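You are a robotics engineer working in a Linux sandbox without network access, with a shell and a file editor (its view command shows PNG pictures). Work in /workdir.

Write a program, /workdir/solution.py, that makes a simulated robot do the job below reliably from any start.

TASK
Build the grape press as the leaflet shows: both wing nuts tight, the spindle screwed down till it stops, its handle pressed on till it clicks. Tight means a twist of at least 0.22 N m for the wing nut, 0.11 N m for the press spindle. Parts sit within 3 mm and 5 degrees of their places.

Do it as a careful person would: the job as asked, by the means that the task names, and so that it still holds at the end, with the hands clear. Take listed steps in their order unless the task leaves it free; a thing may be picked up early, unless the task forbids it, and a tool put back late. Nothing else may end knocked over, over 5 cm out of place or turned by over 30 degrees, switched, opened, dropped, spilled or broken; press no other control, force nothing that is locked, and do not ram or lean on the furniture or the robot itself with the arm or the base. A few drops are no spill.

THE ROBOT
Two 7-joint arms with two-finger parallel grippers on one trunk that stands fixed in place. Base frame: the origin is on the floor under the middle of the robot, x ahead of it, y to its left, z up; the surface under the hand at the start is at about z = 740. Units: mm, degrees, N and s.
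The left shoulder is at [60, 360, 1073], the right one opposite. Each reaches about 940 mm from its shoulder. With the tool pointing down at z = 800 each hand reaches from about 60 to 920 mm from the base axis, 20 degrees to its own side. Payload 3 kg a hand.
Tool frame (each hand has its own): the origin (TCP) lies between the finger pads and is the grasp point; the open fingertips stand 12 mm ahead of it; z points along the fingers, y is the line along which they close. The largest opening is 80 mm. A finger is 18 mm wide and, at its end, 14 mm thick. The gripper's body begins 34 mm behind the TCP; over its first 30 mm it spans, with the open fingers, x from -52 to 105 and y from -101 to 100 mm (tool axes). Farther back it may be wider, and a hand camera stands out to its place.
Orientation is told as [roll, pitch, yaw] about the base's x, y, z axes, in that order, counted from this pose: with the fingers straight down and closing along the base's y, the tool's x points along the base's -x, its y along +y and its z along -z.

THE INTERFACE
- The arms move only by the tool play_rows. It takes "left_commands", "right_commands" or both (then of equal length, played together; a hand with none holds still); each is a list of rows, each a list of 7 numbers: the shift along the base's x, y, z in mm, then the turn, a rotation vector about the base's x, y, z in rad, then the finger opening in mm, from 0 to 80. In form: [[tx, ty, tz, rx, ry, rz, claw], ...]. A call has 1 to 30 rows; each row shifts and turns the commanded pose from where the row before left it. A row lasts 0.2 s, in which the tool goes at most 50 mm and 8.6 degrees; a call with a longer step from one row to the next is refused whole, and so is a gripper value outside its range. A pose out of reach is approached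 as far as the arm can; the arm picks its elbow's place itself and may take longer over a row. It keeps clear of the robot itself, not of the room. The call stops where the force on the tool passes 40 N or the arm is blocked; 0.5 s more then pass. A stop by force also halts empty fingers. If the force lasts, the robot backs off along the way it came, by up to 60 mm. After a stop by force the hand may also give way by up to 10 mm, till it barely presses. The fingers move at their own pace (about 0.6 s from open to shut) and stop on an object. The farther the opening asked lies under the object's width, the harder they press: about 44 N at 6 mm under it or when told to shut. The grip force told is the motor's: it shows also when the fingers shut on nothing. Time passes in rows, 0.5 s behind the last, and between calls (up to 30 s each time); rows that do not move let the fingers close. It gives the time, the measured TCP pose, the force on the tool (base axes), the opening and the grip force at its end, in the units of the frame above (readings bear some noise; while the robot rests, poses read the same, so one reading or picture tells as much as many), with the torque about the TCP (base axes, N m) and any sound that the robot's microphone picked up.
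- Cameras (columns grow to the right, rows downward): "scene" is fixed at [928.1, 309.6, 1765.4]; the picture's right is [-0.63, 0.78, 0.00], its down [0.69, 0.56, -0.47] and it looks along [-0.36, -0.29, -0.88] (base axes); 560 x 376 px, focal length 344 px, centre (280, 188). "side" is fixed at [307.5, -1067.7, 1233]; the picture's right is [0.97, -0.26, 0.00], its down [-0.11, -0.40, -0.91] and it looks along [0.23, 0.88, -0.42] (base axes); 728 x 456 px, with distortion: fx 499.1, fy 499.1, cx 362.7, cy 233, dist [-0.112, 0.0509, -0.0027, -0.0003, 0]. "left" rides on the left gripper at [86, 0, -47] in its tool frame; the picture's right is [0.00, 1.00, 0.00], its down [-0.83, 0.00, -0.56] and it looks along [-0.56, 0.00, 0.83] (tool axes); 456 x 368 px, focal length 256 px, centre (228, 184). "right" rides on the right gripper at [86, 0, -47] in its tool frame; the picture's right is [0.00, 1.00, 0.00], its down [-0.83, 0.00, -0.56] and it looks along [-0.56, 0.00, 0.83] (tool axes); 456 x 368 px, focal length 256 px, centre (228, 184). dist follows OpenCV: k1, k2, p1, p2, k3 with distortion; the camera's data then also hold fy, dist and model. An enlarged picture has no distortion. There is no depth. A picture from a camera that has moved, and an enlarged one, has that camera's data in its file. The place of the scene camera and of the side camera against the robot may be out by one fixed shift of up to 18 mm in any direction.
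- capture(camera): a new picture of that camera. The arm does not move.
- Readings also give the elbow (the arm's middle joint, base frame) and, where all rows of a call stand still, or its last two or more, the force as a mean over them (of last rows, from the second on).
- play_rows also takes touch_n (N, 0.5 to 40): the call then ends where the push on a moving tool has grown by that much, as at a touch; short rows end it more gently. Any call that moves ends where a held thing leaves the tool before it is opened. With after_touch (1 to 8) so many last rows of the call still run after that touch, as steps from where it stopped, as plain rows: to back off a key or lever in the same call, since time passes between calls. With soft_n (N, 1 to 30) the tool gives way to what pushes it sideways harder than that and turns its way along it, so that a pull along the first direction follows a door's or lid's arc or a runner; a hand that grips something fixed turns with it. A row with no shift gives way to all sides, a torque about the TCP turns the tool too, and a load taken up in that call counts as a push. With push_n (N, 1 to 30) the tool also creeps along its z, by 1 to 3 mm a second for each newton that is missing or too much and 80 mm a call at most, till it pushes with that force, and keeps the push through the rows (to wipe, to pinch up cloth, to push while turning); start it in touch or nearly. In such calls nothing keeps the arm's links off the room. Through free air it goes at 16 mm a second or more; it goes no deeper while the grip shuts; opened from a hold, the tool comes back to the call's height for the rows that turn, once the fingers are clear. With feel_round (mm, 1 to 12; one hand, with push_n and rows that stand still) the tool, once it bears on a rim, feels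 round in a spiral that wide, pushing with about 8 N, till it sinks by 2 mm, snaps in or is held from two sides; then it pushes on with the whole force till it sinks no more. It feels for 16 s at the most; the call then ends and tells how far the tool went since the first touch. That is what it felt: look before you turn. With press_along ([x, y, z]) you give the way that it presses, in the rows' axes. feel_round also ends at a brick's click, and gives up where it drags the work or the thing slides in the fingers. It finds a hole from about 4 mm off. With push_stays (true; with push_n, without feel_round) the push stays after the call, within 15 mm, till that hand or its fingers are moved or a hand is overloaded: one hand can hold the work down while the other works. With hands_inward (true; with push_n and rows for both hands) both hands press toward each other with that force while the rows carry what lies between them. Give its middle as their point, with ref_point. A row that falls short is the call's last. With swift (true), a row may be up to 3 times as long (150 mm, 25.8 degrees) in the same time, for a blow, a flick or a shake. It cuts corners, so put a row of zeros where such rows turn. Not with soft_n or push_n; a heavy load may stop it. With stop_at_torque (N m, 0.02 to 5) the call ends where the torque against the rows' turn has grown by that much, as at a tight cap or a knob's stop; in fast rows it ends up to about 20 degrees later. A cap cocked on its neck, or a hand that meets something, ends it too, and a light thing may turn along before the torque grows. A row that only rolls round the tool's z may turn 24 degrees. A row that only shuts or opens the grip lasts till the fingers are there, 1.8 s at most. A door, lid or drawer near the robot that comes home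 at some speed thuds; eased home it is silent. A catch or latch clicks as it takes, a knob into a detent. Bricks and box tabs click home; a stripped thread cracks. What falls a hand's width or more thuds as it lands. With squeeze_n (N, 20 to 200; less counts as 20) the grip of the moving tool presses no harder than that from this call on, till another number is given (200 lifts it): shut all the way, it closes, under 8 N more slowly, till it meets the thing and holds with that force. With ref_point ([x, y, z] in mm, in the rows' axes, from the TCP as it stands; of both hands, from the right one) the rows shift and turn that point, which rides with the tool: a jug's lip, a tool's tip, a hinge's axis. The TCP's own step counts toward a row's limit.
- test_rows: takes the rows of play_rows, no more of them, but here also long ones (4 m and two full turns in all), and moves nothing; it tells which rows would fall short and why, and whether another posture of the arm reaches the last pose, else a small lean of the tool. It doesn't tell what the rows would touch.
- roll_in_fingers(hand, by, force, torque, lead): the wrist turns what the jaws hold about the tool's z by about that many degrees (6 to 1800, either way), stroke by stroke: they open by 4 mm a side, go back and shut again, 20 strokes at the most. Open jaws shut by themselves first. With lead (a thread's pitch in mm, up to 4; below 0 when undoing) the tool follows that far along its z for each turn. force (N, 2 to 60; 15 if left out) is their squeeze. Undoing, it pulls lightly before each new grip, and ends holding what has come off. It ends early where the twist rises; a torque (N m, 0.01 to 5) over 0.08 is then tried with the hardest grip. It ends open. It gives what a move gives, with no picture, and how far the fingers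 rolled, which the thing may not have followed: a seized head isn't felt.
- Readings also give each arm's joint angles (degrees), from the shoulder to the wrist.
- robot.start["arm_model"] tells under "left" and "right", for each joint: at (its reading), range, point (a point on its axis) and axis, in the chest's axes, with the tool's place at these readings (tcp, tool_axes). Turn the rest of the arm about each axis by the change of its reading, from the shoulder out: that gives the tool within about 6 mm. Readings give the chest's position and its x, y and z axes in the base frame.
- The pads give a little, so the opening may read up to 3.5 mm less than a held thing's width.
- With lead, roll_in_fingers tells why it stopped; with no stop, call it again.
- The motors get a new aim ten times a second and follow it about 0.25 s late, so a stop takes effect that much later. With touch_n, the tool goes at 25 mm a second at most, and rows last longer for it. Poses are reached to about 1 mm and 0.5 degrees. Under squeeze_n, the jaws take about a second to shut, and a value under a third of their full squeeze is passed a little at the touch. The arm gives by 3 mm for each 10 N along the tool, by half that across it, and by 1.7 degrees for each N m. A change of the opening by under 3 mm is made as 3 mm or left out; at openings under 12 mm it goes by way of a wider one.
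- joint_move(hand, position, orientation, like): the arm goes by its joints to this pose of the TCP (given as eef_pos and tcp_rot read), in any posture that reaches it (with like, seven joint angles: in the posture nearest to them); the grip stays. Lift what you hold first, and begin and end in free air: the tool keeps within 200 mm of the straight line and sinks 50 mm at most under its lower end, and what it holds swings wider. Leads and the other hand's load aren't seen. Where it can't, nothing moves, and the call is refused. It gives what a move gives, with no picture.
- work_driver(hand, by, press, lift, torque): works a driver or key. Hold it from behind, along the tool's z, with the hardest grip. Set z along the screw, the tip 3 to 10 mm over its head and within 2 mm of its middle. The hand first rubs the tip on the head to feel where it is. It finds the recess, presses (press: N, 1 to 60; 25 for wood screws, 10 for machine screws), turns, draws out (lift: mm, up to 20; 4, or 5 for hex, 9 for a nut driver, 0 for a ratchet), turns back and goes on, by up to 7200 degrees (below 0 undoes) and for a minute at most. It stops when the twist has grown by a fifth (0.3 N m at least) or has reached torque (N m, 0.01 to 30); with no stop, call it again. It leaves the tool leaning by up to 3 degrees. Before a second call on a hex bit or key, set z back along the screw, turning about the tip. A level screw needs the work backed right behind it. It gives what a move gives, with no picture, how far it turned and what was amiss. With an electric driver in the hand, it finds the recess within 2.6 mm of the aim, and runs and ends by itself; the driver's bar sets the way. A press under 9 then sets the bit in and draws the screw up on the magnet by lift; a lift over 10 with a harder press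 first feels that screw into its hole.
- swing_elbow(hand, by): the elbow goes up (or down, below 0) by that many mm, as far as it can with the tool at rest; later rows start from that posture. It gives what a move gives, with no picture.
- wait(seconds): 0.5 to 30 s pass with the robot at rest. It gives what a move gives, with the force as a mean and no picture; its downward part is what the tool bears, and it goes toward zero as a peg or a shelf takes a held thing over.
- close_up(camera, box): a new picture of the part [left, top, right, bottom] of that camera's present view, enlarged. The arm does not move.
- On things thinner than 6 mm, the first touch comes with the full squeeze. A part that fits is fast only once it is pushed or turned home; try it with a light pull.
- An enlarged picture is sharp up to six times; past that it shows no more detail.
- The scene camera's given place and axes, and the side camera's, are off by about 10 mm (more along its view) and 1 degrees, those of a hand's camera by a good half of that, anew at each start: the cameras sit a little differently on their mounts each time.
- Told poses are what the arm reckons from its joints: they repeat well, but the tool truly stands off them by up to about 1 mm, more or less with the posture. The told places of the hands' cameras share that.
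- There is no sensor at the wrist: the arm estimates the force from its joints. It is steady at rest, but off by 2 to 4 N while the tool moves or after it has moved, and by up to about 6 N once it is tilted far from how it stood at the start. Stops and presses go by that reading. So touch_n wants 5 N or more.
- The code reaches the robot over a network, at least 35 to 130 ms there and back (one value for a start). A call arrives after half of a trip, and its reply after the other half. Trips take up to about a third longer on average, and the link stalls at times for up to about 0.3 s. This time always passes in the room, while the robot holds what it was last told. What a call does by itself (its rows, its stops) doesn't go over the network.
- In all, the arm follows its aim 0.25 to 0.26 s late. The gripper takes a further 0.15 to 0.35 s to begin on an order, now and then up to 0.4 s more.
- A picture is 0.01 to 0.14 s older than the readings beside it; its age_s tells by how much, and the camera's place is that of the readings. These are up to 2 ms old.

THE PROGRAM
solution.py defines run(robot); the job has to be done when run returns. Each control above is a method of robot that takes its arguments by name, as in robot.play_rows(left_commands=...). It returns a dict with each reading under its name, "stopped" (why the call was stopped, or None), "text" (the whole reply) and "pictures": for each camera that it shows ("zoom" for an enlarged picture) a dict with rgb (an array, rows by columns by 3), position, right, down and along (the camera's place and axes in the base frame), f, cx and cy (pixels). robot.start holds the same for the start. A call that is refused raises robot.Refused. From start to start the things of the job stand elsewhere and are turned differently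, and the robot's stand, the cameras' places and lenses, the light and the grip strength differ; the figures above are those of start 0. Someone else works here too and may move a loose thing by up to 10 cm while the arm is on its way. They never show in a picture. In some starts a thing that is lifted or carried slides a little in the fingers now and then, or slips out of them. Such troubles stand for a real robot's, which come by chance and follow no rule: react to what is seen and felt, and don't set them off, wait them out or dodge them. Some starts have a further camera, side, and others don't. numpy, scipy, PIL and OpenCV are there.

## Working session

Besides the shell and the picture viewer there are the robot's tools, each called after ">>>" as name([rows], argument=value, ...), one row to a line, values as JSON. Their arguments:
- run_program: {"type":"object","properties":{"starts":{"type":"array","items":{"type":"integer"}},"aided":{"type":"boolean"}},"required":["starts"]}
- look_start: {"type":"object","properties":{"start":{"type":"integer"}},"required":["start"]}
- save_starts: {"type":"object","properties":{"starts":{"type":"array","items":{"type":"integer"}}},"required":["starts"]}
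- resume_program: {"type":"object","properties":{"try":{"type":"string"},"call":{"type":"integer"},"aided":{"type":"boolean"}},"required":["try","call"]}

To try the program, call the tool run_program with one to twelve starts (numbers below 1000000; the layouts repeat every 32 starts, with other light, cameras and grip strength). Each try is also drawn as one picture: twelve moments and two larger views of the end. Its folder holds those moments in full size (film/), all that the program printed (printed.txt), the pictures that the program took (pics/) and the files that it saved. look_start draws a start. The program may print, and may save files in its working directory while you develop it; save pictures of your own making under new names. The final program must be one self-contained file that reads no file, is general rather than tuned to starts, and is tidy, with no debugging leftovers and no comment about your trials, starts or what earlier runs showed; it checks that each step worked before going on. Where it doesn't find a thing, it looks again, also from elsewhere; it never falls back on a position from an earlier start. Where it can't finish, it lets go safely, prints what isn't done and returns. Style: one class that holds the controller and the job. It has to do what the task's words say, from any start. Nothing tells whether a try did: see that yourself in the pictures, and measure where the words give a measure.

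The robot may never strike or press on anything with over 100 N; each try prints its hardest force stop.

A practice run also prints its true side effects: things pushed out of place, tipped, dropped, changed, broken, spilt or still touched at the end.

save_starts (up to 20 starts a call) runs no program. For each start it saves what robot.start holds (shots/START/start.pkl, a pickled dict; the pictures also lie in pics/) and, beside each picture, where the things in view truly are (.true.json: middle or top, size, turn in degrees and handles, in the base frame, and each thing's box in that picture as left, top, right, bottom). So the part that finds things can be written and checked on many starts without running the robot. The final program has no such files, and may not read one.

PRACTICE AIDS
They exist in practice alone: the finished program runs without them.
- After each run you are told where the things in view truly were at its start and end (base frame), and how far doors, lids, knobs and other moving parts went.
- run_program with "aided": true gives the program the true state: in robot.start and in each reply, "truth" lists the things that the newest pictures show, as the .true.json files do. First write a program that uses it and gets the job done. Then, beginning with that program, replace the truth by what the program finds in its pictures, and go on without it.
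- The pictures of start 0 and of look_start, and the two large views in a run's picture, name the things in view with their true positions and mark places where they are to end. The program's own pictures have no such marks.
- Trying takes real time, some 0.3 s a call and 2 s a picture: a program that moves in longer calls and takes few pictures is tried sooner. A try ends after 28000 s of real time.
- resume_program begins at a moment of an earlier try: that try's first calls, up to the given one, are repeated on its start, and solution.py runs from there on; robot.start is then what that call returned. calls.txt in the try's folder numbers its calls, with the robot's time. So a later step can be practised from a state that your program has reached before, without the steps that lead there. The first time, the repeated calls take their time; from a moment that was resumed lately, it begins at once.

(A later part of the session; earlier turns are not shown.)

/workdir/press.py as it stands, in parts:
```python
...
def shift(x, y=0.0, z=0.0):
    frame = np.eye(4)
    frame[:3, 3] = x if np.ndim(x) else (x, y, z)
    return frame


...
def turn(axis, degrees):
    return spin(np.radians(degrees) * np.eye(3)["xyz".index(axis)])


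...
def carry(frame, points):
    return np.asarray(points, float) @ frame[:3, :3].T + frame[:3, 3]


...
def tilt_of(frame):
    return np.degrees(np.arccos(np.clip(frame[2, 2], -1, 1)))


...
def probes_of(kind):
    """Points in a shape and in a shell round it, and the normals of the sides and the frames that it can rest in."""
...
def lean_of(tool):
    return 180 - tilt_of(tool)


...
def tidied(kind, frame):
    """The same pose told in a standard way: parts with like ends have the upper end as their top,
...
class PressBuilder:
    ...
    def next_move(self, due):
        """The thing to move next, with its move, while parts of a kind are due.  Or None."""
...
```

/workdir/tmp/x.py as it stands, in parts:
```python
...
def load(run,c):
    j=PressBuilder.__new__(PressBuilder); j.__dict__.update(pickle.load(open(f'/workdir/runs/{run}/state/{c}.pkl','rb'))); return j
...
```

View /workdir/tmp/m.png

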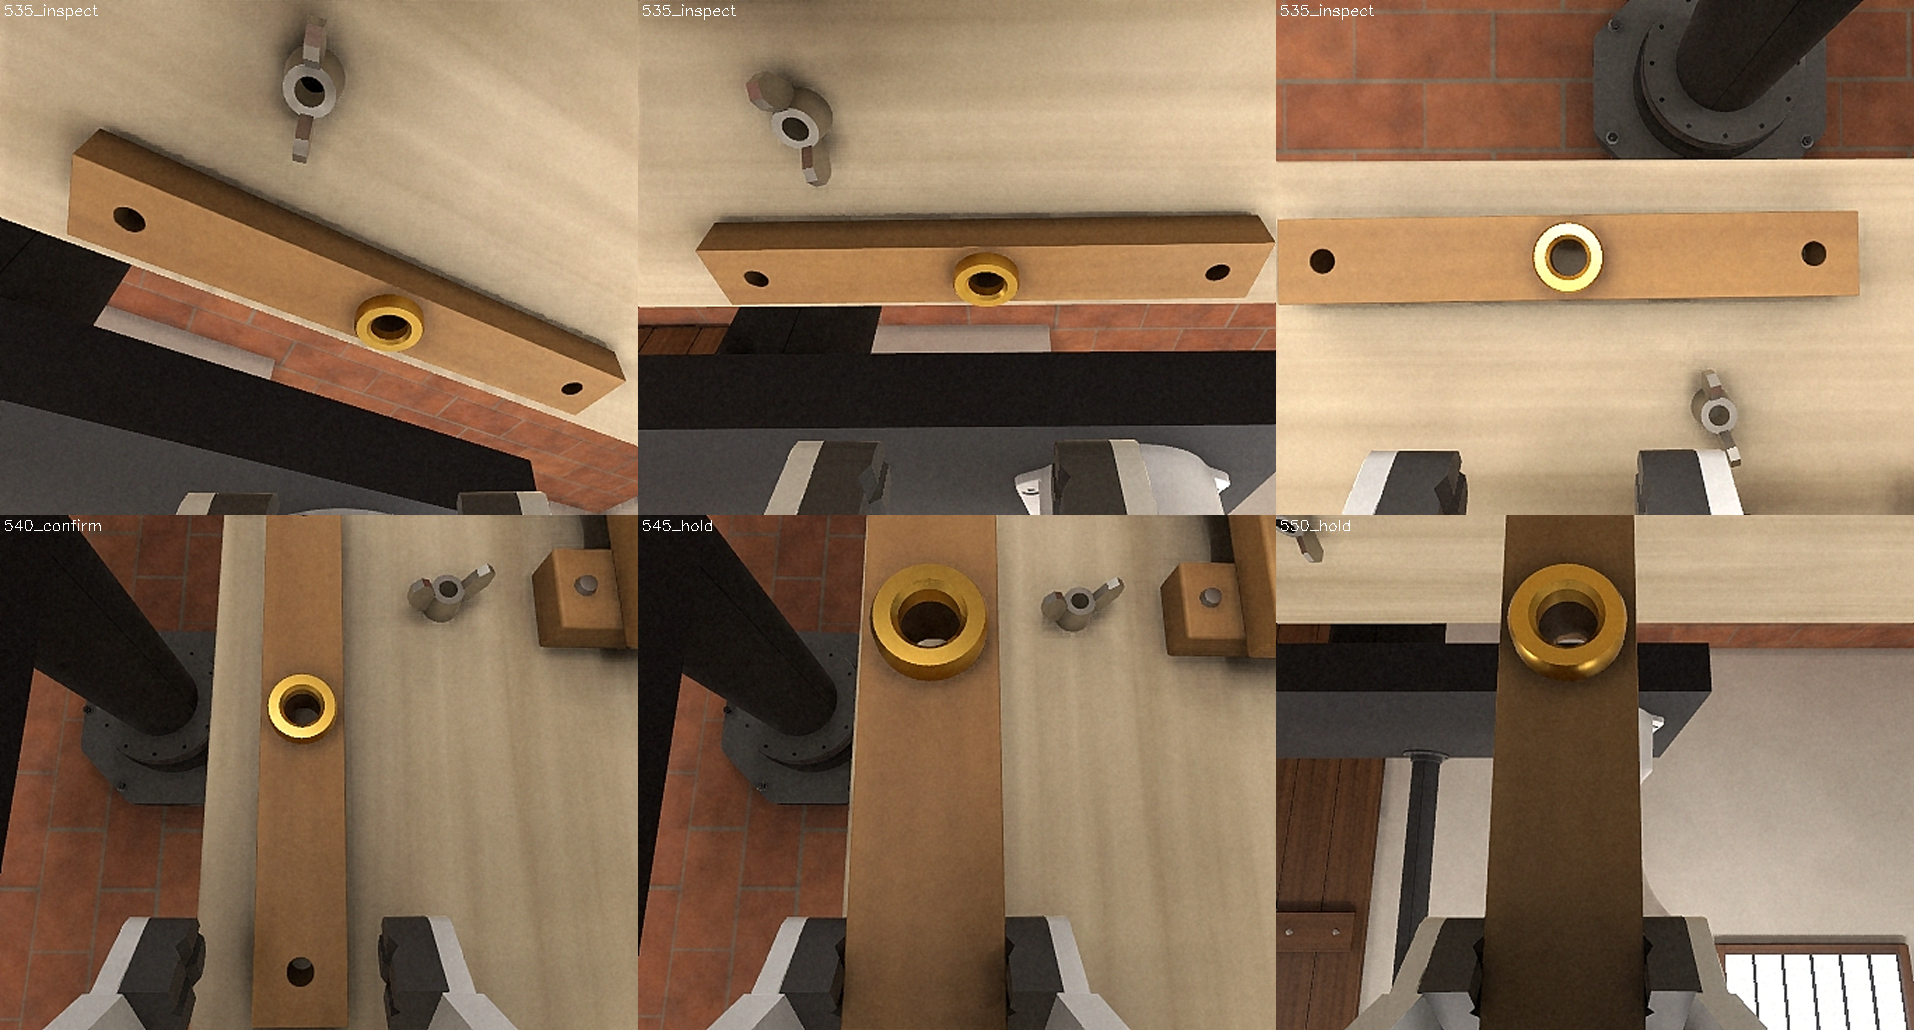

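```bash
cd /workdir; grep -n "" runs/030_start69/log.txt | sed -n '1,50p' | cut -c1-200; grep -n "nut" runs/030_start69/log.txt | sed -n '12,50p' | cut -c1-200
```

```text
1:89 80 calibrated left (686.6 -50.0 740.6 y0.0 t0.0) 0.69
2:181 162 calibrated right (686.5 -50.1 739.8 y-0.0 t0.0) 0.73
3:181 162 found stave (850.5 193.0 740.0 y-160.7 t0.0) 0.74 
4:181 162 found stave (711.6 231.0 740.0 y-129.0 t0.0) 0.70 
5:181 162 found stave (597.6 1.9 740.0 y-110.8 t0.0) 0.70 
6:181 162 found stave (500.4 167.1 740.0 y-178.1 t0.0) 0.68 
7:181 162 found stave (646.6 380.1 740.0 y-96.5 t0.0) 0.72 
8:181 162 found stave (506.4 132.1 740.0 y-154.8 t0.0) 0.68 
9:181 162 found stave (487.5 277.1 740.0 y-153.8 t0.0) 0.73 
10:181 162 found stave (539.5 351.1 740.0 y-86.8 t0.0) 0.77 
11:181 162 found beam (511.5 -320.2 739.1 y-90.0 t0.2) 0.70 free
12:181 162 found ram (797.9 280.9 740.0 y-0.0 t0.0) 0.60 
13:181 162 found sleeve (936.7 -365.9 738.6 y0.0 t1.1) 0.57 free
14:181 162 found sleeve (510.7 -156.3 740.0 y0.0 t0.0) 0.54 
15:181 162 found handle (609.7 -537.9 740.0 y156.7 t0.0) 0.74 
16:181 162 found hoop (688.7 -270.7 740.0 y29.7 t0.0) 0.68 
17:181 162 found stand (716.5 -435.2 740.0 y-90.0 t0.0) 0.57 
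18:181 162 found rack (616.5 228.6 740.0 y-90.0 t0.0) 0.46 
19:181 162 found spindle (646.4 -318.0 746.6 y-175.3 t83.4) 0.48 
20:181 162 found nut (537.3 -67.4 740.0 y31.2 t0.0) 0.72 
21:181 162 found nut (880.4 -121.6 740.0 y122.8 t0.0) 0.69 
22:181 162 plan nut (880.4 -121.6 740.0 y122.8 t0.0) right lean 52 slide [0. 0. 0.] w38 /52 to (775.5 -546.1 740.0 y90.0 t0.0) cost 43
23:187 200 confirm nut 0.71 d[0.1 0.1 0.0|0.0 0.0 0.1] far 0.71 d[0.1 0.1 0.0|0.0 0.0 0.0]
24:189 207 TROUBLE the fingers missed the nut @move_part>move_part
25:224 236 gone nut (880.5 -121.5 740.0 y122.9 t0.0) 0.12
26:224 236 found nut (888.4 -103.1 740.0 y-116.8 t0.0) 0.69 
27:224 236 plan nut (888.4 -103.1 740.0 y-116.8 t0.0) right lean 53 slide [0. 0. 0.] w4 /53 to (775.5 -546.1 740.0 y-150.0 t0.0) cost 58
28:228 249 confirm nut 0.70 d[-0.2 -0.2 0.0|0.0 0.0 0.1] far 0.69 d[-0.2 -0.2 0.0|0.0 0.0 0.1]
29:235 262 hold nut 0.79 len 124 d[0.0 -0.3 0.2|0.1 -0.1 0.1] gap 2.9
30:236 265 TROUBLE stopped in row 14 (right hand): the held thing left the tool; the commanded pose is now the measured one @move_part>travel
31:271 289 found nut (728.8 -557.8 748.9 y73.2 t97.1) 0.64 
32:271 289 plan stave (597.6 1.9 740.0 y-110.8 t0.0) right lean 0 slide [0. 0. 0.] w14 /0 to (732.7 -30.9 782.0 y-67.5 t0.0) cost 3
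33:274 299 confirm stave 0.65 d[-0.0 -0.4 0.0|0.0 0.0 -0.1] far 0.66 d[-0.0 -0.4 0.0|0.0 0.0 -0.1]
34:281 309 hold stave 0.81 len 204 d[-0.3 0.1 0.3|-0.0 -0.0 0.0] gap 13.9
35:289 319 hold stave 0.78 len 204 d[-0.1 0.2 -0.1|-0.1 0.0 0.0] gap 13.9
36:290 319 seat base 0.74 len 1386 d[-0.1 0.1 0.1|0.0 0.0 -0.0]
37:292 322 put stave d[0.4 0.3 -0.1|-0.1 -0.0 -0.1] F [-2.  -3.3  4.6]
38:297 326 seated stave 0.65 len 221 d[0.1 -0.1 -0.1|-0.0 0.1 0.1]
39:297 326 MOUNTED stave
40:297 326 plan stave (487.5 277.1 740.0 y-153.8 t0.0) right lean 0 slide [0. 0. 0.] w14 /0 to (640.4 -30.9 782.0 y67.5 t0.0) cost 6
41:303 337 confirm stave 0.62 d[0.1 -0.1 -0.0|0.0 0.0 -0.1] far 0.62 d[0.1 -0.1 -0.0|0.0 0.0 -0.2]
42:309 346 hold stave 0.79 len 203 d[0.2 -0.0 0.1|0.0 0.0 -0.0] gap 13.9
43:314 355 hold stave 0.86 len 203 d[0.1 -0.1 0.1|-0.1 0.1 -0.0] gap 13.9
44:315 355 seat base 0.81 len 1272 d[0.3 0.1 0.0|0.0 0.0 0.0]
45:317 359 put stave d[0.1 0.5 -0.2|0.1 0.1 -0.1] F [-0.1 -1.3  4. ]
46:322 362 seated stave 0.83 len 221 d[-0.1 -0.1 -0.2|-0.1 0.0 -0.0]
47:322 362 MOUNTED stave
48:322 362 plan stave (711.6 231.0 740.0 y-129.0 t0.0) left lean 0 slide [0. 0. 0.] w14 /0 to (640.4 -69.2 782.0 y-67.5 t0.0) cost 8
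49:334 388 confirm stave 0.55 d[-0.0 -0.1 0.0|-0.0 0.0 0.0] far 0.55 d[-0.0 -0.1 0.0|-0.0 0.0 0.0]
50:340 397 hold stave 0.80 len 199 d[0.2 -0.4 -0.4|0.2 0.1 -0.0] gap 13.9
147:666 880 plan nut (537.3 -67.4 740.0 y31.2 t0.0) right lean 7 slide [0. 0. 0.] w18 /7 to (686.5 -148.1 916.5 y-150.0 t0.0) cost 9
148:669 886 confirm nut 0.73 d[-0.1 -0.1 0.0|0.0 -0.0 -0.0] far 0.73 d[-0.1 -0.1 0.0|0.0 -0.0 -0.0]
149:675 895 hold nut 0.78 len 120 d[0.1 0.1 0.1|0.0 0.3 0.6] gap 15.1
150:683 906 hold nut 0.52 len 119 d[-0.3 0.1 -0.3|0.0 -0.0 0.3] gap 15.1
152:687 909 put nut d[0.4 -0.2 0.1|-0.1 -0.1 -0.0] F [-4.2 -1.5  7.6]
153:693 915 seated nut 0.88 len 147 d[0.4 -0.0 -0.6|-0.0 -0.0 -0.1]
154:693 915 MOUNTED nut
155:696 918 height nut 0.77 d[0.1 0.1 -0.6|0.0 0.0 0.1] over 7.4 first 0.77
159:753 1032 height nut 0.70 d[0.1 0.1 0.1|0.0 0.0 -147.1] over 0.1 first 0.28
160:768 1056 inspect nut 0.71 (728.8 -557.8 748.9 y73.2 t97.1) -> (729.1 -557.5 748.9 y73.5 t97.1) 3 
161:768 1056 TROUBLE no nut can be picked up @move_part>step
162:802 1080 found nut (729.0 -557.6 747.9 y73.0 t97.5) 0.68 free
163:817 1104 inspect nut 0.68 (729.0 -557.6 747.9 y73.0 t97.5) -> (729.1 -557.8 748.9 y73.4 t97.1) 3 
164:817 1104 TROUBLE no nut can be picked up @move_part>step
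165:848 1124 found nut (729.0 -557.6 747.9 y73.4 t97.8) 0.65 free
166:860 1145 inspect nut 0.70 (729.0 -557.6 747.9 y73.4 t97.8) -> (729.1 -557.7 748.9 y73.5 t97.1) 3 
167:860 1145 TROUBLE no nut can be picked up @move_part>step
168:891 1164 found nut (729.0 -557.7 748.0 y73.2 t98.0) 0.69 free
169:903 1183 inspect nut 0.68 (729.0 -557.7 748.0 y73.2 t98.0) -> (729.0 -557.5 748.9 y73.6 t97.1) 3 
170:903 1183 TROUBLE no nut can be picked up @move_part>step
171:937 1206 found nut (728.9 -557.6 748.0 y73.1 t98.0) 0.69 free
172:949 1225 inspect nut 0.71 (728.9 -557.6 748.0 y73.1 t98.0) -> (729.1 -557.8 748.2 y73.5 t97.5) 3 free
173:949 1225 TROUBLE no nut can be picked up @move_part>step
174:980 1244 found nut (728.9 -557.6 748.0 y73.2 t97.6) 0.69 free
175:992 1262 inspect nut 0.74 (728.9 -557.6 748.0 y73.2 t97.6) -> (729.1 -557.2 748.9 y73.8 t97.1) 3 
176:992 1262 TROUBLE no nut can be picked up @move_part>step
177:1023 1282 found nut (729.0 -557.6 748.0 y73.5 t97.8) 0.69 free
178:1035 1301 inspect nut 0.73 (729.0 -557.6 748.0 y73.5 t97.8) -> (729.1 -557.4 748.9 y73.8 t97.1) 3 
179:1035 1301 TROUBLE no nut can be picked up @move_part>step
180:1066 1321 found nut (728.9 -557.6 748.0 y73.2 t97.9) 0.69 free
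181:1081 1342 inspect nut 0.77 (728.9 -557.6 748.0 y73.2 t97.9) -> (729.2 -557.7 748.1 y73.4 t97.8) 3 free
182:1081 1342 TROUBLE no nut can be picked up @move_part>step
183:1115 1363 found nut (728.8 -557.6 748.1 y72.7 t97.9) 0.68 free
184:1127 1381 inspect nut 0.73 (728.8 -557.6 748.1 y72.7 t97.9) -> (729.2 -557.6 747.9 y73.5 t97.5) 3 free
185:1127 1381 TROUBLE no nut can be picked up @move_part>step
186:1170 1413 found nut (729.0 -557.6 748.0 y73.1 t97.9) 0.69 free
187:1182 1433 inspect nut 0.74 (729.0 -557.6 748.0 y73.1 t97.9) -> (729.1 -557.5 748.1 y73.5 t97.5) 3 free
188:1182 1433 TROUBLE no nut can be picked up @move_part>step
189:1213 1453 found nut (729.0 -557.6 747.9 y73.2 t97.7) 0.68 free
```

View /workdir/runs/030_start69/film.png

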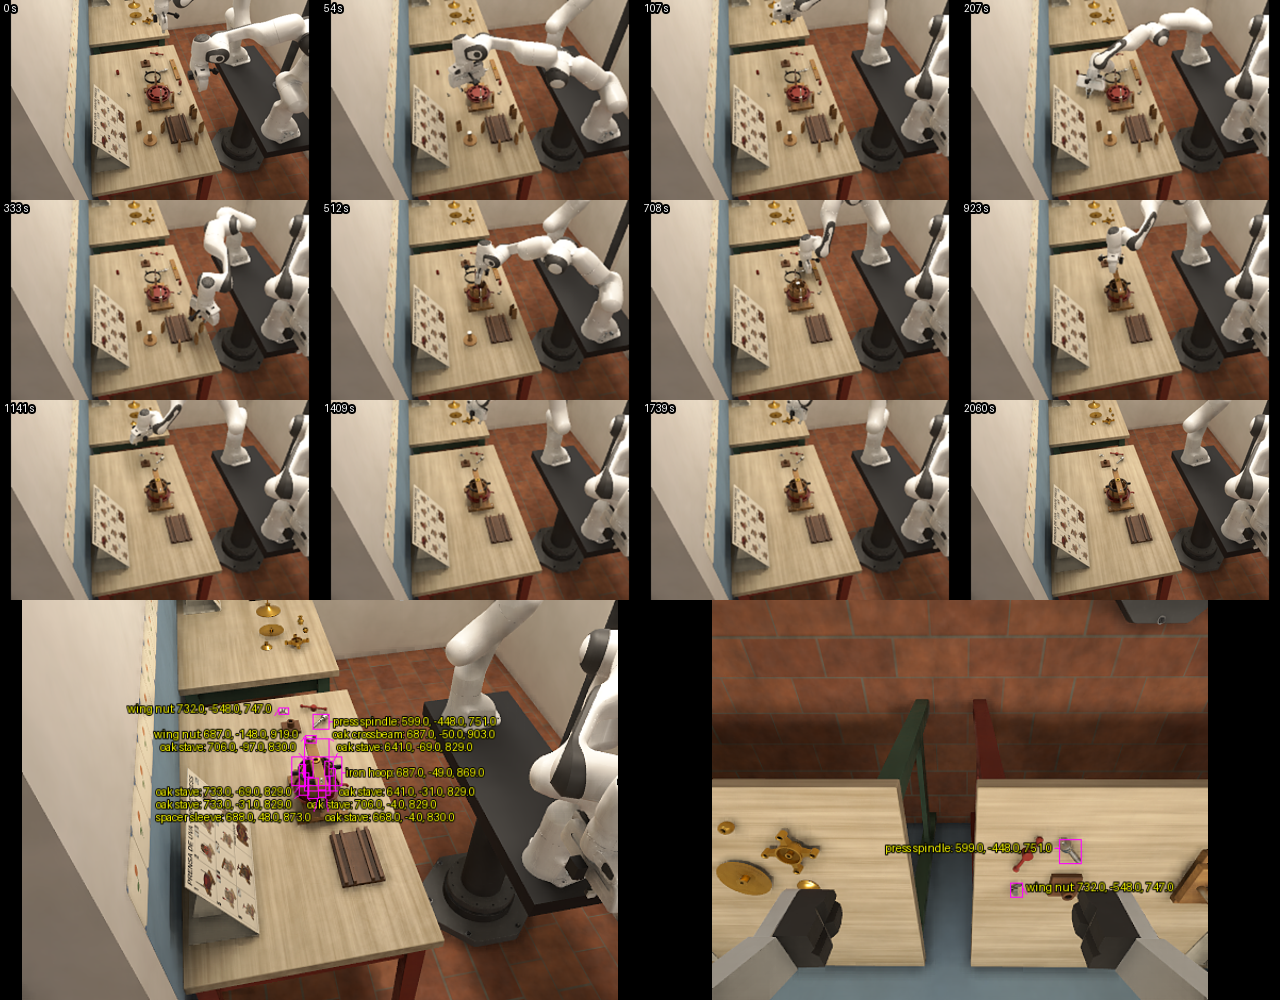

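```bash
cd /workdir/tmp; cat plan1.py; cat x.py; cat why.py; cat ../src/e_arm.py | sed -n 1,137p
```

```text
from loadS import *
class R: pass
import glob
def make(n):
    d=sorted(glob.glob(f'/workdir/runs/*_start{n}/state'))[-1]; f=min(glob.glob(d+'/*.pkl'),key=lambda f:int(f.split('/')[-1][:-4]))
    j=PressBuilder.__new__(PressBuilder); j.__dict__.update(pickle.load(open(f,'rb'))); j.balks=[]; j.shunned=[]
    return j
def draw(j,name,marks=()):
    r=relief_of(j.things())[0]; im=cv2.applyColorMap(np.uint8(np.clip((r-740)*1.3,0,255)),cv2.COLORMAP_TURBO)
    for mark in marks: c=cells_of(middle_of(mark)[None]); cv2.circle(im,(int(c[1][0]),int(c[0][0])),20,(255,255,255),1)
    lo,hi=np.array(cells_of(j.bench)).T
    cv2.imwrite(name,im[lo[0]:hi[0],lo[1]:hi[1]][::-1,::-1])
if __name__=='__main__':
  for n in map(int,sys.argv[1:]):
    j=make(n); out=[]; T=time.time()
    for kind in STEPS:
        for _ in range(16):
            c=[t for t in j.loose if t.kind==kind]
            if not c: break
            t=time.time(); o=j.next_move(kind); t=time.time()-t
            if not o:
                out.append(kind+' NONE'+show(inverse(j.first('base').frame)@c[0].frame)); draw(j,f'none{n}{kind}.png',c); pickle.dump((j.fixed,j.loose),open(f'none{n}{kind}.pkl','wb'))
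                j.forget(c[0]); j.fixed.append(Item(kind=kind,frame=j.open_places(kind)[0])); continue
            thing,m=o; j.hand=m.hand; thing.moves+=1
            if m.seat is None:
                out.append(thing.kind+' DRAG%s lean %d (%.0fs)'%(m.slide.round().tolist(),lean_of(thing.frame@m.grip.frame),t)); thing.frame=shift(m.slide)@thing.frame; thing.shut_in=None; continue
            final=m.seat.place is not None
            s=thing.kind[:3]+('' if final else '>')+' %s%d/%d'%(m.hand[0].upper(),lean_of(thing.frame@m.grip.frame),lean_of(m.goal@m.grip.frame))+('c%d'%m.cost if m.cost>(15 if final else 30) else '')+('(%.0fs)'%t if t>14 else '')+('s%d'%np.linalg.norm(m.slide) if m.slide.any() else '')
            thing.frame=tidied(thing.kind,m.goal); thing.resting=True; thing.shut_in=False
            if final: j.forget(thing); j.fixed.append(thing); thing.frame=m.seat.place
            if s[5:] not in('0/0','7/7','14/14','15/15'): out.append(s)
        else: out.append('LOOP')
    print(n,'%.0fs'%(time.time()-T),'; '.join(out),flush=True)
from loadS import *
np.set_printoptions(suppress=True,linewidth=150)
def load(run,c):
    j=PressBuilder.__new__(PressBuilder); j.__dict__.update(pickle.load(open(f'/workdir/runs/{run}/state/{c}.pkl','rb'))); return j
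if __name__=='__main__':
  for run,c in(('029_start54',434),('029_start54',479),('029_start59',363),('029_start58',454)):
    j=load(run,c); t=next(t for t in j.loose if t.kind=='stave'); relief=j.relief(t)
    print(run,c,show(t.frame),t.frame[2,:3].round(2), 'ways',ways_out(t,j.fixed,j.loose))
    print('  picks',[(p.hand[0],round(p.cost,1),round(lean_of(t.frame@p.grip.frame)),p.grip.width,round(p.grip.frame[2,3]),p.grip.mounts) for p in islice(j.picks(t,lambda g:True,relief,ways_out(t,j.fixed,j.loose)),6)])
    rests=[tidied('stave',r) for r in probes_of('stave').rests]
    for rest in rests:
        picks=list(islice(j.picks(t,lambda grip: lean_of(rest @ grip.frame) < 61 and abs((rest @ grip.frame)[2, 1]) < 0.57,relief,[np.zeros(3)]),12))
        seats=j.bench_seats(t,rest); m=picks and j.best_move('stave',picks,seats,relief)
        print('   rest',rest[2].round(2),len(picks),len(seats),m and round(m.cost))
from plan1 import *
from collections import Counter
def why(j,t,others):
    relief=relief_of(others); C={}
    for grip in all_grips(t.kind):
        tool=t.frame@grip.frame
        if not(tool[2,2]<-.49 and abs(tool[2,1])<.57): continue
        f=grip_with_room(t,grip,relief)
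        if not f: C.setdefault('room',[]).append((round(hand_headroom(relief,tool@shift(0,0,-2),grip.width+9),1),round(lean_of(tool)),round(lean_and_yaw(tool)[1]),round(grip.frame[2,3]))); continue
        tool=t.frame@f.frame
        for hand in HANDS:
            jo=j.posture(hand,tool)
            if jo is None: r='ik'
            elif j.room_aside(hand,tool,jo)<0: r='aside'
            elif headroom(relief[1],wrist_skin(j.arms[hand],jo))<5: r='wrist'
            elif any(j.posture(hand, shift(0, 0, rise) @ tool,2) is None for rise in (90, max(0, 1000 - tool[2, 3]))): r='lift'
            else: r='ok'
            C.setdefault(hand+' '+r,[]).append((round(j.room_aside(hand,tool,jo)) if jo is not None else 0,round(lean_of(tool)),round(lean_and_yaw(tool)[1]),round(grip.frame[2,3])))
    for k,v in C.items(): print('  ',k,len(v),[tuple(map(float,x)) for x in sorted(v,reverse=True)[:6]])
if __name__=='__main__':
    j=make(56); t=[t for t in j.loose if t.kind=='sleeve' and t.frame[1,3]>0][0]; why(j,t,j.fixed); print()
    j=make(49); t=[t for t in j.loose if t.kind=='stave' and tilt_of(t.frame)>45][0]; why(j,t,j.fixed)
    print(np.degrees(j.arms['left'].limits).round(), j.bench)


# The hand and the arm.

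DOWN = np.diag([-1.0, 1.0, -1.0, 1.0])
HANDS = ("left", "right")
SIDE = {"left": 1, "right": -1}
CAMERA, SIGHT = np.array([86.0, 0, -47]), np.array([-0.56, 0, 0.83])
# The arm gives by this many degrees for each N m.
GIVE = 1.7


def tool_frame(position, yaw=0.0, pitch=0.0):
    """The tool with its fingers down, pitched and then turned about the upright."""
    return shift(position) @ turn("z", yaw) @ turn("y", pitch) @ DOWN


def tool_for_camera(position, yaw, pitch):
    """The tool's frame that puts its camera at a place."""
    return tool_frame(position, yaw, pitch) @ shift(-CAMERA)


def tool_for_sight(target, distance, yaw, pitch):
    """The tool's frame whose camera looks at a point from a distance."""
    return tool_frame(target, yaw, pitch) @ shift(-CAMERA - distance * SIGHT)


def hand_boxes(opening):
    """The hand as boxes in the tool's frame: lowest and highest corner of each."""
    half = opening / 2
    finger = [((-9, half, -7), (9, half + 14.5, 11.8)), ((-10, half + 2, -16), (10, half + 20, -7)),
              ((-11, half + 2, -35), (11, half + 26.5, -16))]
    other = [((low[0], -high[1], low[2]), (high[0], -low[1], high[2])) for low, high in finger]
    body = [((-20, -101, -64), (20, 101, -34)), ((-32, -104, -130), (32, 104, -64)), ((-52, -16, -84), (-20, 16, -44)),
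            ((73, -14, -85), (110, 14, -48)), ((30, -7, -100), (73, 7, -68)), ((-52, -92, -160), (62, 92, -108)),
            ((-65, -65, -270), (65, 65, -160))]
    return np.array(finger + other + body, float)


def finger_shapes():
    """What one finger hides from the hand's camera, for each side, with the jaws shut."""
    pad = [(x, y, z) for x in (-9.5, 9.5) for y in (0.3, 15) for z in (-7, 11.5)]
    root = [(x, y, z) for x in (-11, 11) for y, z in ((3, -7), (15, -7), (10, -35), (27, -35), (27, -24))]
    return {side: shape(*[solid(np.multiply(part, (1, side, 1)), ANY, drawn=False) for part in (pad, root)], spacing=20)
            for side in (-1, 1)}


FINGERS = finger_shapes()


def box_distance(points, boxes):
    """Distance of the nearest point to each box; below zero inside it."""
    beyond = np.abs(points[:, None] - boxes.mean(axis=1)) - (boxes[:, 1] - boxes[:, 0]) / 2
    return (np.linalg.norm(np.maximum(beyond, 0), axis=2) + np.minimum(beyond.max(axis=2), 0)).min(axis=0, initial=999)


def box_corners(boxes):
    choice = np.array([(i, j, k) for i in (0, 1) for j in (0, 1) for k in (0, 1)])
    return boxes[:, choice, np.arange(3)]


def arm_of(model, chest):
    tool = shift(np.add(model["tcp"], chest))
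    tool[:3, :3] = Rotation.from_matrix(np.transpose(model["tool_axes"])).as_matrix()
    points = np.add(model["point"], chest)
    return Item(at=np.radians(model["at"]), limits=np.radians(model["range"]), points=points, axes=unit(model["axis"]),
                tool=tool, shoulder=points[0])


def arm_pose(arm, joints):
    """At these joint angles (rad): the tool's frame, its Jacobian (in 300 mm and rad), and the joints' points and axes."""
    turns = Rotation.from_rotvec(arm.axes * (joints - arm.at)[:, None]).as_matrix()
    rotation, offset, axes, points = np.eye(3), np.zeros(3), [], []
    for point, axis, step in zip(arm.points, arm.axes, turns):
        axes.append(rotation @ axis)
        points.append(rotation @ point + offset)
        rotation = rotation @ step
        offset = points[-1] - rotation @ point
    frame = shift(rotation @ arm.tool[:3, 3] + offset)
    frame[:3, :3] = rotation @ arm.tool[:3, :3]
    return frame, np.r_[np.cross(axes, frame[:3, 3] - points).T / 300, np.transpose(axes)], points, axes


def lean_and_yaw(frame):
    """The tool's orientation as a yaw followed by a lean about a level axis (rotation vector)."""
    axis = np.cross((0, 0, -1), frame[:3, 2])
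    lean = unit(axis) * np.arctan2(np.linalg.norm(axis), -frame[2, 2])
    return lean, heading(-(spin(-lean) @ frame)[:3, 0])


def bearing(arm, frame):
    """Direction from the shoulder to the wrist."""
    return heading(carry(frame, (0, 0, -207)) - arm.shoulder)


def posture_for(arm, side, frame, margin=6.0):
    """Joint angles (rad) of an easy posture that reaches the frame, or None."""
    if np.linalg.norm(carry(frame, (0, 0, -207)) - arm.shoulder) > 810:
        return None
    toward = bearing(arm, frame)
    roll = wrap(side * (lean_and_yaw(frame)[1] - toward) + 45) - 45
    joints = np.radians([-side * toward, 20, 0, 110, 0, 50, roll])
    low, high = arm.limits[:, 0] + np.radians(margin), arm.limits[:, 1] - np.radians(margin)
    low[3] = np.radians(31)
    for _ in range(40):
        joints = np.clip(joints, low, high)
        now, jacobian = arm_pose(arm, joints)[:2]
        miss = np.r_[(frame[:3, 3] - now[:3, 3]) / 300, rotvec_of(frame @ inverse(now))]
        if np.abs(miss).max() < 0.002:
            return joints
        step = jacobian.T @ np.linalg.solve(jacobian @ jacobian.T + 0.001 * np.eye(6), miss)
        joints = joints + step / max(1, np.abs(step).max() / 0.4)
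    return None


def path(start, end, stride, yaw_near=0.0, arm=None):
    """Frames from start to end, at most a stride and 8 degrees apart: in a straight line, or on an arc
    round an arm's shoulder.  Of the ways to turn, the change of yaw nearest to yaw_near is taken."""
    centre, sweep = (arm.shoulder, wrap(bearing(arm, end) - bearing(arm, start))) if arm else (np.zeros(3), 0.0)
    end = nudged(end, np.radians([0, 0, 0, 0, 0, -sweep]), centre)
    (lean_a, yaw_a), (lean_b, yaw_b) = lean_and_yaw(start), lean_and_yaw(end)
    yaw = yaw_near + wrap(yaw_b - yaw_a - yaw_near)

    def frame_at(t):
        frame = tool_frame((0, 0, 0), yaw_a + t * yaw)
        frame = shift(start[:3, 3] + t * (end[:3, 3] - start[:3, 3])) @ spin(lean_a + t * (lean_b - lean_a)) @ frame
        return nudged(frame, np.radians([0, 0, 0, 0, 0, t * sweep]), centre)

    samples = [frame_at(t) for t in np.linspace(0, 1, 9)]
    pace = max(max(gap_between(a, b) / stride, angle_between(a, b) / 8) for a, b in zip(samples, samples[1:]))
    count = max(1, int(np.ceil(8 * pace)))
    return [frame_at(k / count) for k in range(1, count + 1)]


def rows_of(start, frames, opening):
    return [[*map(float, b[:3, 3] - a[:3, 3]), *map(float, rotvec_of(b @ inverse(a))), float(opening)]
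            for a, b in zip([start] + frames, frames)]
```

```bash
cd /workdir; cat src/a_geom.py; cat src/z_dev.py; cat tmp/wrap.py; cat tmp/final.py
```

```text
from contextlib import suppress
from functools import cache, partial
from itertools import islice, product
from types import SimpleNamespace as Item

import cv2
import numpy as np
from scipy import ndimage
from scipy.spatial import ConvexHull, cKDTree
from scipy.spatial.transform import Rotation

# Rigid frames are 4 x 4 matrices; lengths are in mm, angles in degrees.


def shift(x, y=0.0, z=0.0):
    frame = np.eye(4)
    frame[:3, 3] = x if np.ndim(x) else (x, y, z)
    return frame


def spin(rotvec):
    frame = np.eye(4)
    frame[:3, :3] = Rotation.from_rotvec(rotvec).as_matrix()
    return frame


def turn(axis, degrees):
    return spin(np.radians(degrees) * np.eye(3)["xyz".index(axis)])


def inverse(frame):
    back = np.eye(4)
    back[:3, :3] = frame[:3, :3].T
    back[:3, 3] = -frame[:3, :3].T @ frame[:3, 3]
    return back


def carry(frame, points):
    return np.asarray(points, float) @ frame[:3, :3].T + frame[:3, 3]


def rotvec_of(frame):
    return Rotation.from_matrix(frame[:3, :3]).as_rotvec()


def angle_between(a, b):
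    return np.degrees(np.linalg.norm(rotvec_of(a @ inverse(b))))


def gap_between(a, b):
    return np.linalg.norm(a[:3, 3] - b[:3, 3])


def tilt_of(frame):
    return np.degrees(np.arccos(np.clip(frame[2, 2], -1, 1)))


def heading(vector):
    return np.degrees(np.arctan2(vector[1], vector[0]))


def unit(vectors):
    vectors = np.asarray(vectors, float)
    return vectors / np.sqrt(np.einsum("...i,...i", vectors, vectors) + 1e-18)[..., None]


def wrap(degrees, period=360.0):
    return (degrees + period / 2) % period - period / 2


def nudged(frame, change, pivot):
    """The frame shifted by change[:3] and turned by change[3:] (rad) about a point."""
    return shift(pivot + change[:3]) @ spin(change[3:]) @ shift(-pivot) @ frame


# Shapes are unions of convex solids.  They carry samples of the edges that a camera can
# see (place, direction and the normals of the two faces that meet there).


def edge_samples(start, end, normal_a, normal_b, spacing, soft=False, lift=0.0):
    start, end = np.asarray(start, float), np.asarray(end, float)
    length = np.linalg.norm(end - start)
    count = max(1, round(length / spacing))
    rows = np.empty((count, 15))
    rows[:, 0:3] = start + ((np.arange(count) + 0.5) / count)[:, None] * (end - start)
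    rows[:, 3:] = *unit(end - start), *unit(normal_a), *unit(normal_b), soft, lift, length / count
    return rows


def solid(points, paint, spacing=3.0, drawn=True):
    hull = ConvexHull(points)
    planes = hull.equations
    edges = [np.empty((0, 15))]
    for a, neighbours in enumerate(hull.neighbors if drawn else ()):
        for b in neighbours[neighbours > a]:
            cosine = planes[a, :3] @ planes[b, :3]
            if cosine < 0.9999:
                ends = hull.points[np.intersect1d(hull.simplices[a], hull.simplices[b])]
                edges.append(edge_samples(*ends, planes[a, :3], planes[b, :3], spacing, cosine > 0.95))
    return Item(corners=hull.points[hull.vertices], faces=hull.points[hull.simplices], paint=paint,
                planes=np.unique(np.round(planes, 4) + 0.0, axis=0), edges=np.vstack(edges))


def slab(*levels):
    """Corners of a stack of rectangles, each given as (half x, half y, z)."""
    return np.array([(i * x, j * y, z) for x, y, z in levels for i in (-1, 1) for j in (-1, 1)], float)


def lathe(*levels, sides=24):
    """Corners of a stack of circles, each given as (radius, z)."""
    angles = np.arange(sides) * 2 * np.pi / sides
    return np.vstack([np.c_[r * np.cos(angles), r * np.sin(angles), np.full(sides, z)] for r, z in levels])


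def outline(corners, paint, spacing=3.0, wall=None, lift=0.0):
    """The rim of a hole in a level face; with wall, a lower rim that shows where its wall does."""
    corners = np.asarray(corners, float)
    edges = []
    for start, end in zip(corners, np.roll(corners, -1, axis=0)):
        inward = unit(corners.mean(0) - (start + end) / 2)
        normal = (0, 0, 1) if wall is None else inward * wall + (0, 0, 1 - abs(wall))
        edges.append(edge_samples(start, end, normal, normal, spacing, lift=lift))
    return Item(corners=None, paint=paint, edges=np.vstack(edges))


def skin(pieces, spacing):
    """Points that cover the faces of the solids."""
    points = []
    for piece in pieces:
        for face in piece.faces:
            steps = int(np.linalg.norm(face - np.roll(face, 1, axis=0), axis=1).max() / spacing) + 2
            i, j = np.triu_indices(steps + 1)
            points.append(np.c_[i, j - i, steps - j] @ face / steps)
    points = np.vstack(points)
    corners = np.vstack([piece.corners for piece in pieces])
    _, first = np.unique(np.round(points / spacing), axis=0, return_index=True)
    return np.vstack([points[first], corners])


def shape(*pieces, spacing=3.0):
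    solids = [piece for piece in pieces if piece.corners is not None]
    corners = np.vstack([piece.corners for piece in solids])
    middle = (corners.min(0) + corners.max(0)) / 2
    return Item(solids=solids, corners=corners, middle=middle, skin=skin(solids, spacing),
                radius=np.linalg.norm(corners - middle, axis=1).max(),
                edges=np.vstack([piece.edges for piece in pieces]),
                paint=np.concatenate([np.full(len(piece.edges), piece.paint) for piece in pieces]),
                planes=np.vstack([piece.planes for piece in solids]),
                starts=np.cumsum([0] + [len(piece.planes) for piece in solids])[:-1])


def hidden_by(body, points, eye):
    """Which points (in the shape's frame) the shape hides from the eye."""
    normals, offsets = body.planes[:, :3], body.planes[:, 3]
    outside = points @ normals.T + offsets + 0.25
    rate = (eye - points) @ normals.T
    crossing = -outside / np.where(np.abs(rate) < 1e-6, 1e-6, rate)
    enters = np.maximum.reduceat(np.where(rate < -1e-6, crossing, 0.0), body.starts, axis=1)
    leaves = np.minimum.reduceat(np.where(rate < -1e-6, 1.0, crossing), body.starts, axis=1)
    return (np.maximum(enters, 0) < np.minimum(leaves, 1)).any(axis=1)


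def depth_in(body, points):
    """How deep points (in the shape's frame) lie inside the shape; below zero outside it."""
    outside = points @ body.planes[:, :3].T + body.planes[:, 3]
    return -np.maximum.reduceat(outside, body.starts, axis=1).min(axis=1)


import pickle, os, time, traceback  #D
def show(T): return '(%.1f %.1f %.1f y%.1f t%.1f)' % (*T[:3, 3], heading(T[:3, 0]) if tilt_of(T) < 45 else heading(T[:3, 2]), tilt_of(T))  #D
def delta(a, b, axes=None):  #D
    R = np.eye(3) if axes is None else axes[:3, :3]; p = a[:3, 3] if axes is None else axes[:3, 3]; D = b @ inverse(a)  #D
    return 'd[%.1f %.1f %.1f|%.1f %.1f %.1f]' % (*((carry(D, p) - p) @ R), *(np.degrees(rotvec_of(D)) @ R))  #D
def _note(self, s):  #D
    with open('log.txt', 'a') as f: f.write('%d %.0f %s\n' % (getattr(self, 'calls', 0), self.reading['clock'], s))  #D
def _trace(self, control, arguments, reply):  #D
    self.calls = getattr(self, 'calls', 0) + 1  #D
    if control in ('capture', 'close_up'): return  #D
    a = {k: (len(v) if k.endswith('commands') else v) for k, v in arguments.items()}  #D
    with open('trace.txt', 'a') as f: f.write('%d %.1f %s %s | %s %s F%s T%s gap %s J%s | %s\n' % (self.calls, self.reading['clock'], control, a, self.read('eef_pos').tolist(), self.read('tcp_rot').tolist(), self.read('force').tolist(), self.read('ft_torque').tolist(), self.read('finger_gap'), self.read('joint angles').round().astype(int).tolist(), reply.get('stopped')))  #D
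    with open('text.txt', 'a') as f: f.write('== %d\n%s\n' % (self.calls, '\n'.join(l for l in reply['text'].split('\n') if not l.startswith(('left_', 'right_', 'chest', 'clock')))))  #D
def _keep(self, name, views, *more):  #D
    os.makedirs('kept', exist_ok=True); pickle.dump((views, more, self.things()), open('kept/%d_%s.pkl' % (self.calls, name), 'wb'))  #D
def _save(self):  #D
    os.makedirs('state', exist_ok=True)  #D
    pickle.dump({k: v for k, v in vars(self).items() if k not in ('robot', 'mapped', 'reading')} | {'reading': {k: v for k, v in self.reading.items() if k != 'pictures'}, 'mapped': None}, open('state/%d.pkl' % self.calls, 'wb'))  #D
def resumed(robot, tr, call):  #D
    j = PressBuilder.__new__(PressBuilder); j.__dict__.update(pickle.load(open(f'/workdir/runs/{tr}/state/{call}.pkl', 'rb'))); j.robot = robot; j.reading.update(robot.start); j.aim = getattr(j, 'aim', j.pose()); return j  #D
PressBuilder.note, PressBuilder.trace, PressBuilder.keep, PressBuilder.save = _note, _trace, _keep, _save  #D
import sys,os; sys.path.insert(0,'/workdir')
os.environ['OMP_NUM_THREADS']='1'
from press import *
def run(robot):
    j=PressBuilder(robot)
    try: j.run()
    except Exception: j.note('CRASH '+traceback.format_exc()); print(traceback.format_exc()[-300:])
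"""final.py: writes the self-contained solution.py"""
import glob,re
s=''.join(l for f in sorted(glob.glob('/workdir/src/*.py')) if 'z_dev' not in f for l in open(f) if not l.rstrip().endswith('#D'))
open('/workdir/solution.py','w').write(s.rstrip()+'\n'); print(s.count('\n'),'lines')
```

```bash
cd /workdir/tmp; cat > rests.py <<'E'
"""rests.py KIND... : can the planner mount a part from each of its rests?"""
from x import *
import glob
def state_due(run,kind):
    for f in sorted(glob.glob(f'/workdir/runs/{run}/state/*.pkl'),key=lambda f:int(f.split('/')[-1][:-4])):
        j=load(run,f.split('/')[-1][:-4])
        if j.due()==kind and not j.held: return j
def chain(j,kind,n=6):
    out=[]
    for _ in range(n):
        o=j.next_move(kind)
        if not o: return out+['NONE']
        thing,m=o; j.hand=m.hand; thing.moves+=1
        if m.seat is None: out.append('DRAG'); thing.frame=shift(m.slide)@thing.frame; thing.shut_in=None; continue
        out.append('%s w%d %d/%d c%d>t%d'%(m.hand[0],m.grip.width,lean_of(thing.frame@m.grip.frame),lean_of(m.goal@m.grip.frame),m.cost,tilt_of(m.goal)))
        if m.seat.place is not None: return out+['OK']
        thing.frame=tidied(thing.kind,m.goal); thing.resting=True; thing.shut_in=False
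    return out+['LOOP']
if __name__=='__main__':
  for kind in sys.argv[1:]:
    for rest in probes_of(kind).rests:
        h=np.ptp(carry(rest,SHAPES[kind].corners)[:,2])
        print(kind,'rest z-row',rest[2,:3].round(2),'tilt %.0f height %.0f'%(tilt_of(rest),h),flush=True)
        for (x,y,yaw) in ((480,-300,20),(700,-330,140))[:int(os.environ.get('N',2))]:
            j=state_due('030_start64',kind); t=next(t for t in j.loose if t.kind==kind); j.loose=[t]; j.fixed=[f for f in j.fixed if f.kind not in('stand',)]
            t.frame=tidied(kind,shift(x,y,BENCH_Z)@turn('z',yaw)@rest); t.resting=True; t.shut_in=None; T=time.time()
            print('     ',chain(j,kind),'%.0fs'%(time.time()-T),flush=True)
E
export OMP_NUM_THREADS=1; (timeout 560 python rests.py nut handle sleeve hoop > r1.txt 2>&1 &); timeout 560 python rests.py beam ram spindle stave > r2.txt 2>&1; cat r1.txt r2.txt
```

```text
nut rest z-row [0.65 0.5  0.58] tilt 55 height 31
      ['r w18 47/7 c22>t0', 'OK'] 1s
      ['r w38 18/37 c22>t0', 'r w38 0/0 c0>t0', 'OK'] 1s
nut rest z-row [ 0.13  0.98 -0.12] tilt 97 height 18
      ['NONE'] 31s
      ['NONE'] 22s
nut rest z-row [ 0.    0.86 -0.52] tilt 121 height 20
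      ['r w38 1/1 c49>t121', 'r w38 1/1 c43>t121', 'r w38 1/1 c43>t121', 'r w38 1/1 c43>t121', 'r w38 1/1 c43>t121', 'r w38 1/1 c43>t121', 'LOOP'] 39s
      ['r w38 6/6 c53>t121', 'r w38 1/1 c44>t121', 'r w38 1/1 c43>t121', 'r w38 1/1 c44>t121', 'r w38 1/1 c43>t121', 'r w38 1/1 c44>t121', 'LOOP'] 39s
nut rest z-row [0. 0. 1.] tilt 0 height 21
      ['l w38 0/0 c0>t0', 'OK'] 0s
      ['r w38 7/7 c6>t0', 'OK'] 0s
nut rest z-row [-0.  0. -1.] tilt 180 height 21
      ['r w38 0/0 c49>t180', 'r w38 0/0 c43>t180', 'r w38 0/0 c42>t180', 'r w38 0/0 c43>t180', 'r w38 0/0 c42>t180', 'r w38 0/0 c43>t180', 'LOOP'] 33s
      ['r w38 15/15 c48>t180', 'r w38 0/0 c43>t180', 'r w38 0/0 c42>t180', 'r w38 0/0 c43>t180', 'r w38 0/0 c42>t180', 'r w38 0/0 c43>t180', 'LOOP'] 34s
handle rest z-row [1. 0. 0.] tilt 90 height 110
      ['r w8 0/0 c14>t89', 'r w8 0/0 c9>t89', 'r w8 0/0 c9>t89', 'r w8 0/0 c9>t89', 'r w8 0/0 c9>t89', 'r w8 0/0 c9>t89', 'LOOP'] 9s
      ['r w8 0/0 c8>t89', 'r w8 0/0 c9>t89', 'r w8 0/0 c8>t89', 'r w8 0/0 c9>t89', 'r w8 0/0 c8>t89', 'r w8 0/0 c9>t89', 'LOOP'] 7s
handle rest z-row [0.1 1.  0. ] tilt 90 height 24
      ['NONE'] 3s
      ['NONE'] 5s
handle rest z-row [0. 0. 1.] tilt 0 height 20
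      ['r w24 0/0 c7>t0', 'r w24 0/0 c3>t0', 'r w24 0/0 c3>t0', 'r w24 0/0 c3>t0', 'r w24 0/0 c3>t0', 'r w24 0/0 c3>t0', 'LOOP'] 2s
      ['r w24 15/15 c6>t0', 'r w24 0/0 c2>t0', 'r w24 0/0 c2>t0', 'r w24 0/0 c2>t0', 'r w24 0/0 c2>t0', 'r w24 0/0 c2>t0', 'LOOP'] 1s
handle rest z-row [-0.  0. -1.] tilt 180 height 20
      ['r w24 0/0 c47>t180', 'r w24 29/60 c15>t89', 'r w8 0/0 c10>t89', 'r w8 0/0 c11>t89', 'r w8 0/0 c10>t89', 'r w8 0/0 c10>t89', 'LOOP'] 9s
      ['r w24 15/14 c46>t180', 'r w24 52/37 c15>t89', 'r w8 0/0 c10>t89', 'r w8 0/0 c10>t89', 'r w8 0/0 c10>t89', 'r w8 0/0 c10>t89', 'LOOP'] 12s
sleeve rest z-row [0.99 0.13 0.  ] tilt 90 height 23
      ['l w23 37/52 c26>t0', 'OK'] 1s
      ['r w23 37/52 c15>t0', 'OK'] 1s
sleeve rest z-row [0. 0. 1.] tilt 0 height 36
      ['l w23 0/0 c8>t0', 'OK'] 7s
      ['r w23 0/0 c6>t0', 'OK'] 4s
sleeve rest z-row [-0.  0. -1.] tilt 180 height 36
      ['l w23 0/0 c8>t0', 'OK'] 7s
      ['r w23 0/0 c6>t0', 'OK'] 3s
hoop rest z-row [0.99 0.1  0.  ] tilt 90 height 119
      ['NONE'] 4s
      ['NONE'] 5s
hoop rest z-row [0. 1. 0.] tilt 90 height 164
      ['r w8 0/0 c9>t89', 'r w8 0/0 c2>t89', 'r w8 0/0 c2>t89', 'r w8 0/0 c2>t89', 'r w8 0/0 c2>t89', 'r w8 0/0 c2>t89', 'LOOP'] 19s
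      ['r w8 0/0 c4>t89', 'r w8 0/0 c2>t89', 'r w8 0/0 c2>t89', 'r w8 0/0 c2>t89', 'r w8 0/0 c2>t89', 'r w8 0/0 c2>t89', 'LOOP'] 17s
hoop rest z-row [0. 0. 1.] tilt 0 height 16
      ['l w8 7/7 c5>t0', 'OK'] 1s
      ['r w8 7/7 c7>t0', 'OK'] 1s
hoop rest z-row [-0.  0. -1.] tilt 180 height 16
      ['l w8 7/7 c5>t0', 'OK'] 0s
      ['r w8 7/7 c7>t0', 'OK'] 1s
beam rest z-row [1. 0. 0.] tilt 90 height 232
      ['r w34 52/52 c62>t89', 'r w34 52/52 c62>t89', 'r w34 59/59 c56>t89', 'r w34 59/59 c56>t89', 'r w34 59/59 c56>t89', 'r w34 59/59 c56>t89', 'LOOP'] 104s
      ['r w34 44/44 c61>t89', 'r w34 59/59 c57>t89', 'r w34 59/59 c56>t89', 'r w34 59/59 c57>t89', 'r w34 59/59 c56>t89', 'r w34 59/59 c57>t89', 'LOOP'] 87s
beam rest z-row [0. 1. 0.] tilt 90 height 34
      ['NONE'] 1s
      ['NONE'] 5s
beam rest z-row [ 0.    0.84 -0.54] tilt 122 height 38
      ['NONE'] 2s
      ['NONE'] 4s
beam rest z-row [0. 0. 1.] tilt 0 height 24
      ['r w34 0/0 c3>t0', 'OK'] 1s
      ['r w34 0/0 c0>t0', 'OK'] 0s
beam rest z-row [-0.  0. -1.] tilt 180 height 24
      ['r w34 30/60 c58>t89', 'r w34 60/60 c63>t89', 'r w34 44/44 c62>t89', 'r w34 59/59 c56>t89', 'r w34 59/59 c56>t89', 'r w34 59/59 c56>t89', 'LOOP'] 83s
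      ['r w34 0/0 c43>t180', 'r w34 29/60 c53>t89', 'r w34 60/60 c63>t89', 'r w34 44/44 c62>t89', 'r w34 59/59 c56>t89', 'r w34 59/59 c56>t89', 'LOOP'] 68s
ram rest z-row [ 0.92  0.07 -0.38] tilt 112 height 79
      ['r w22 0/0 c10>t112', 'r w22 59/52 c17>t0', 'r w22 0/0 c3>t0', 'OK'] 6s
      ['r w22 0/0 c4>t112', 'r w22 59/52 c17>t0', 'r w22 0/0 c3>t0', 'OK'] 5s
ram rest z-row [0. 0. 1.] tilt 0 height 82
      ['l w22 0/0 c6>t0', 'OK'] 5s
      ['r w22 0/0 c5>t0', 'OK'] 2s
ram rest z-row [-0.  0. -1.] tilt 180 height 82
```

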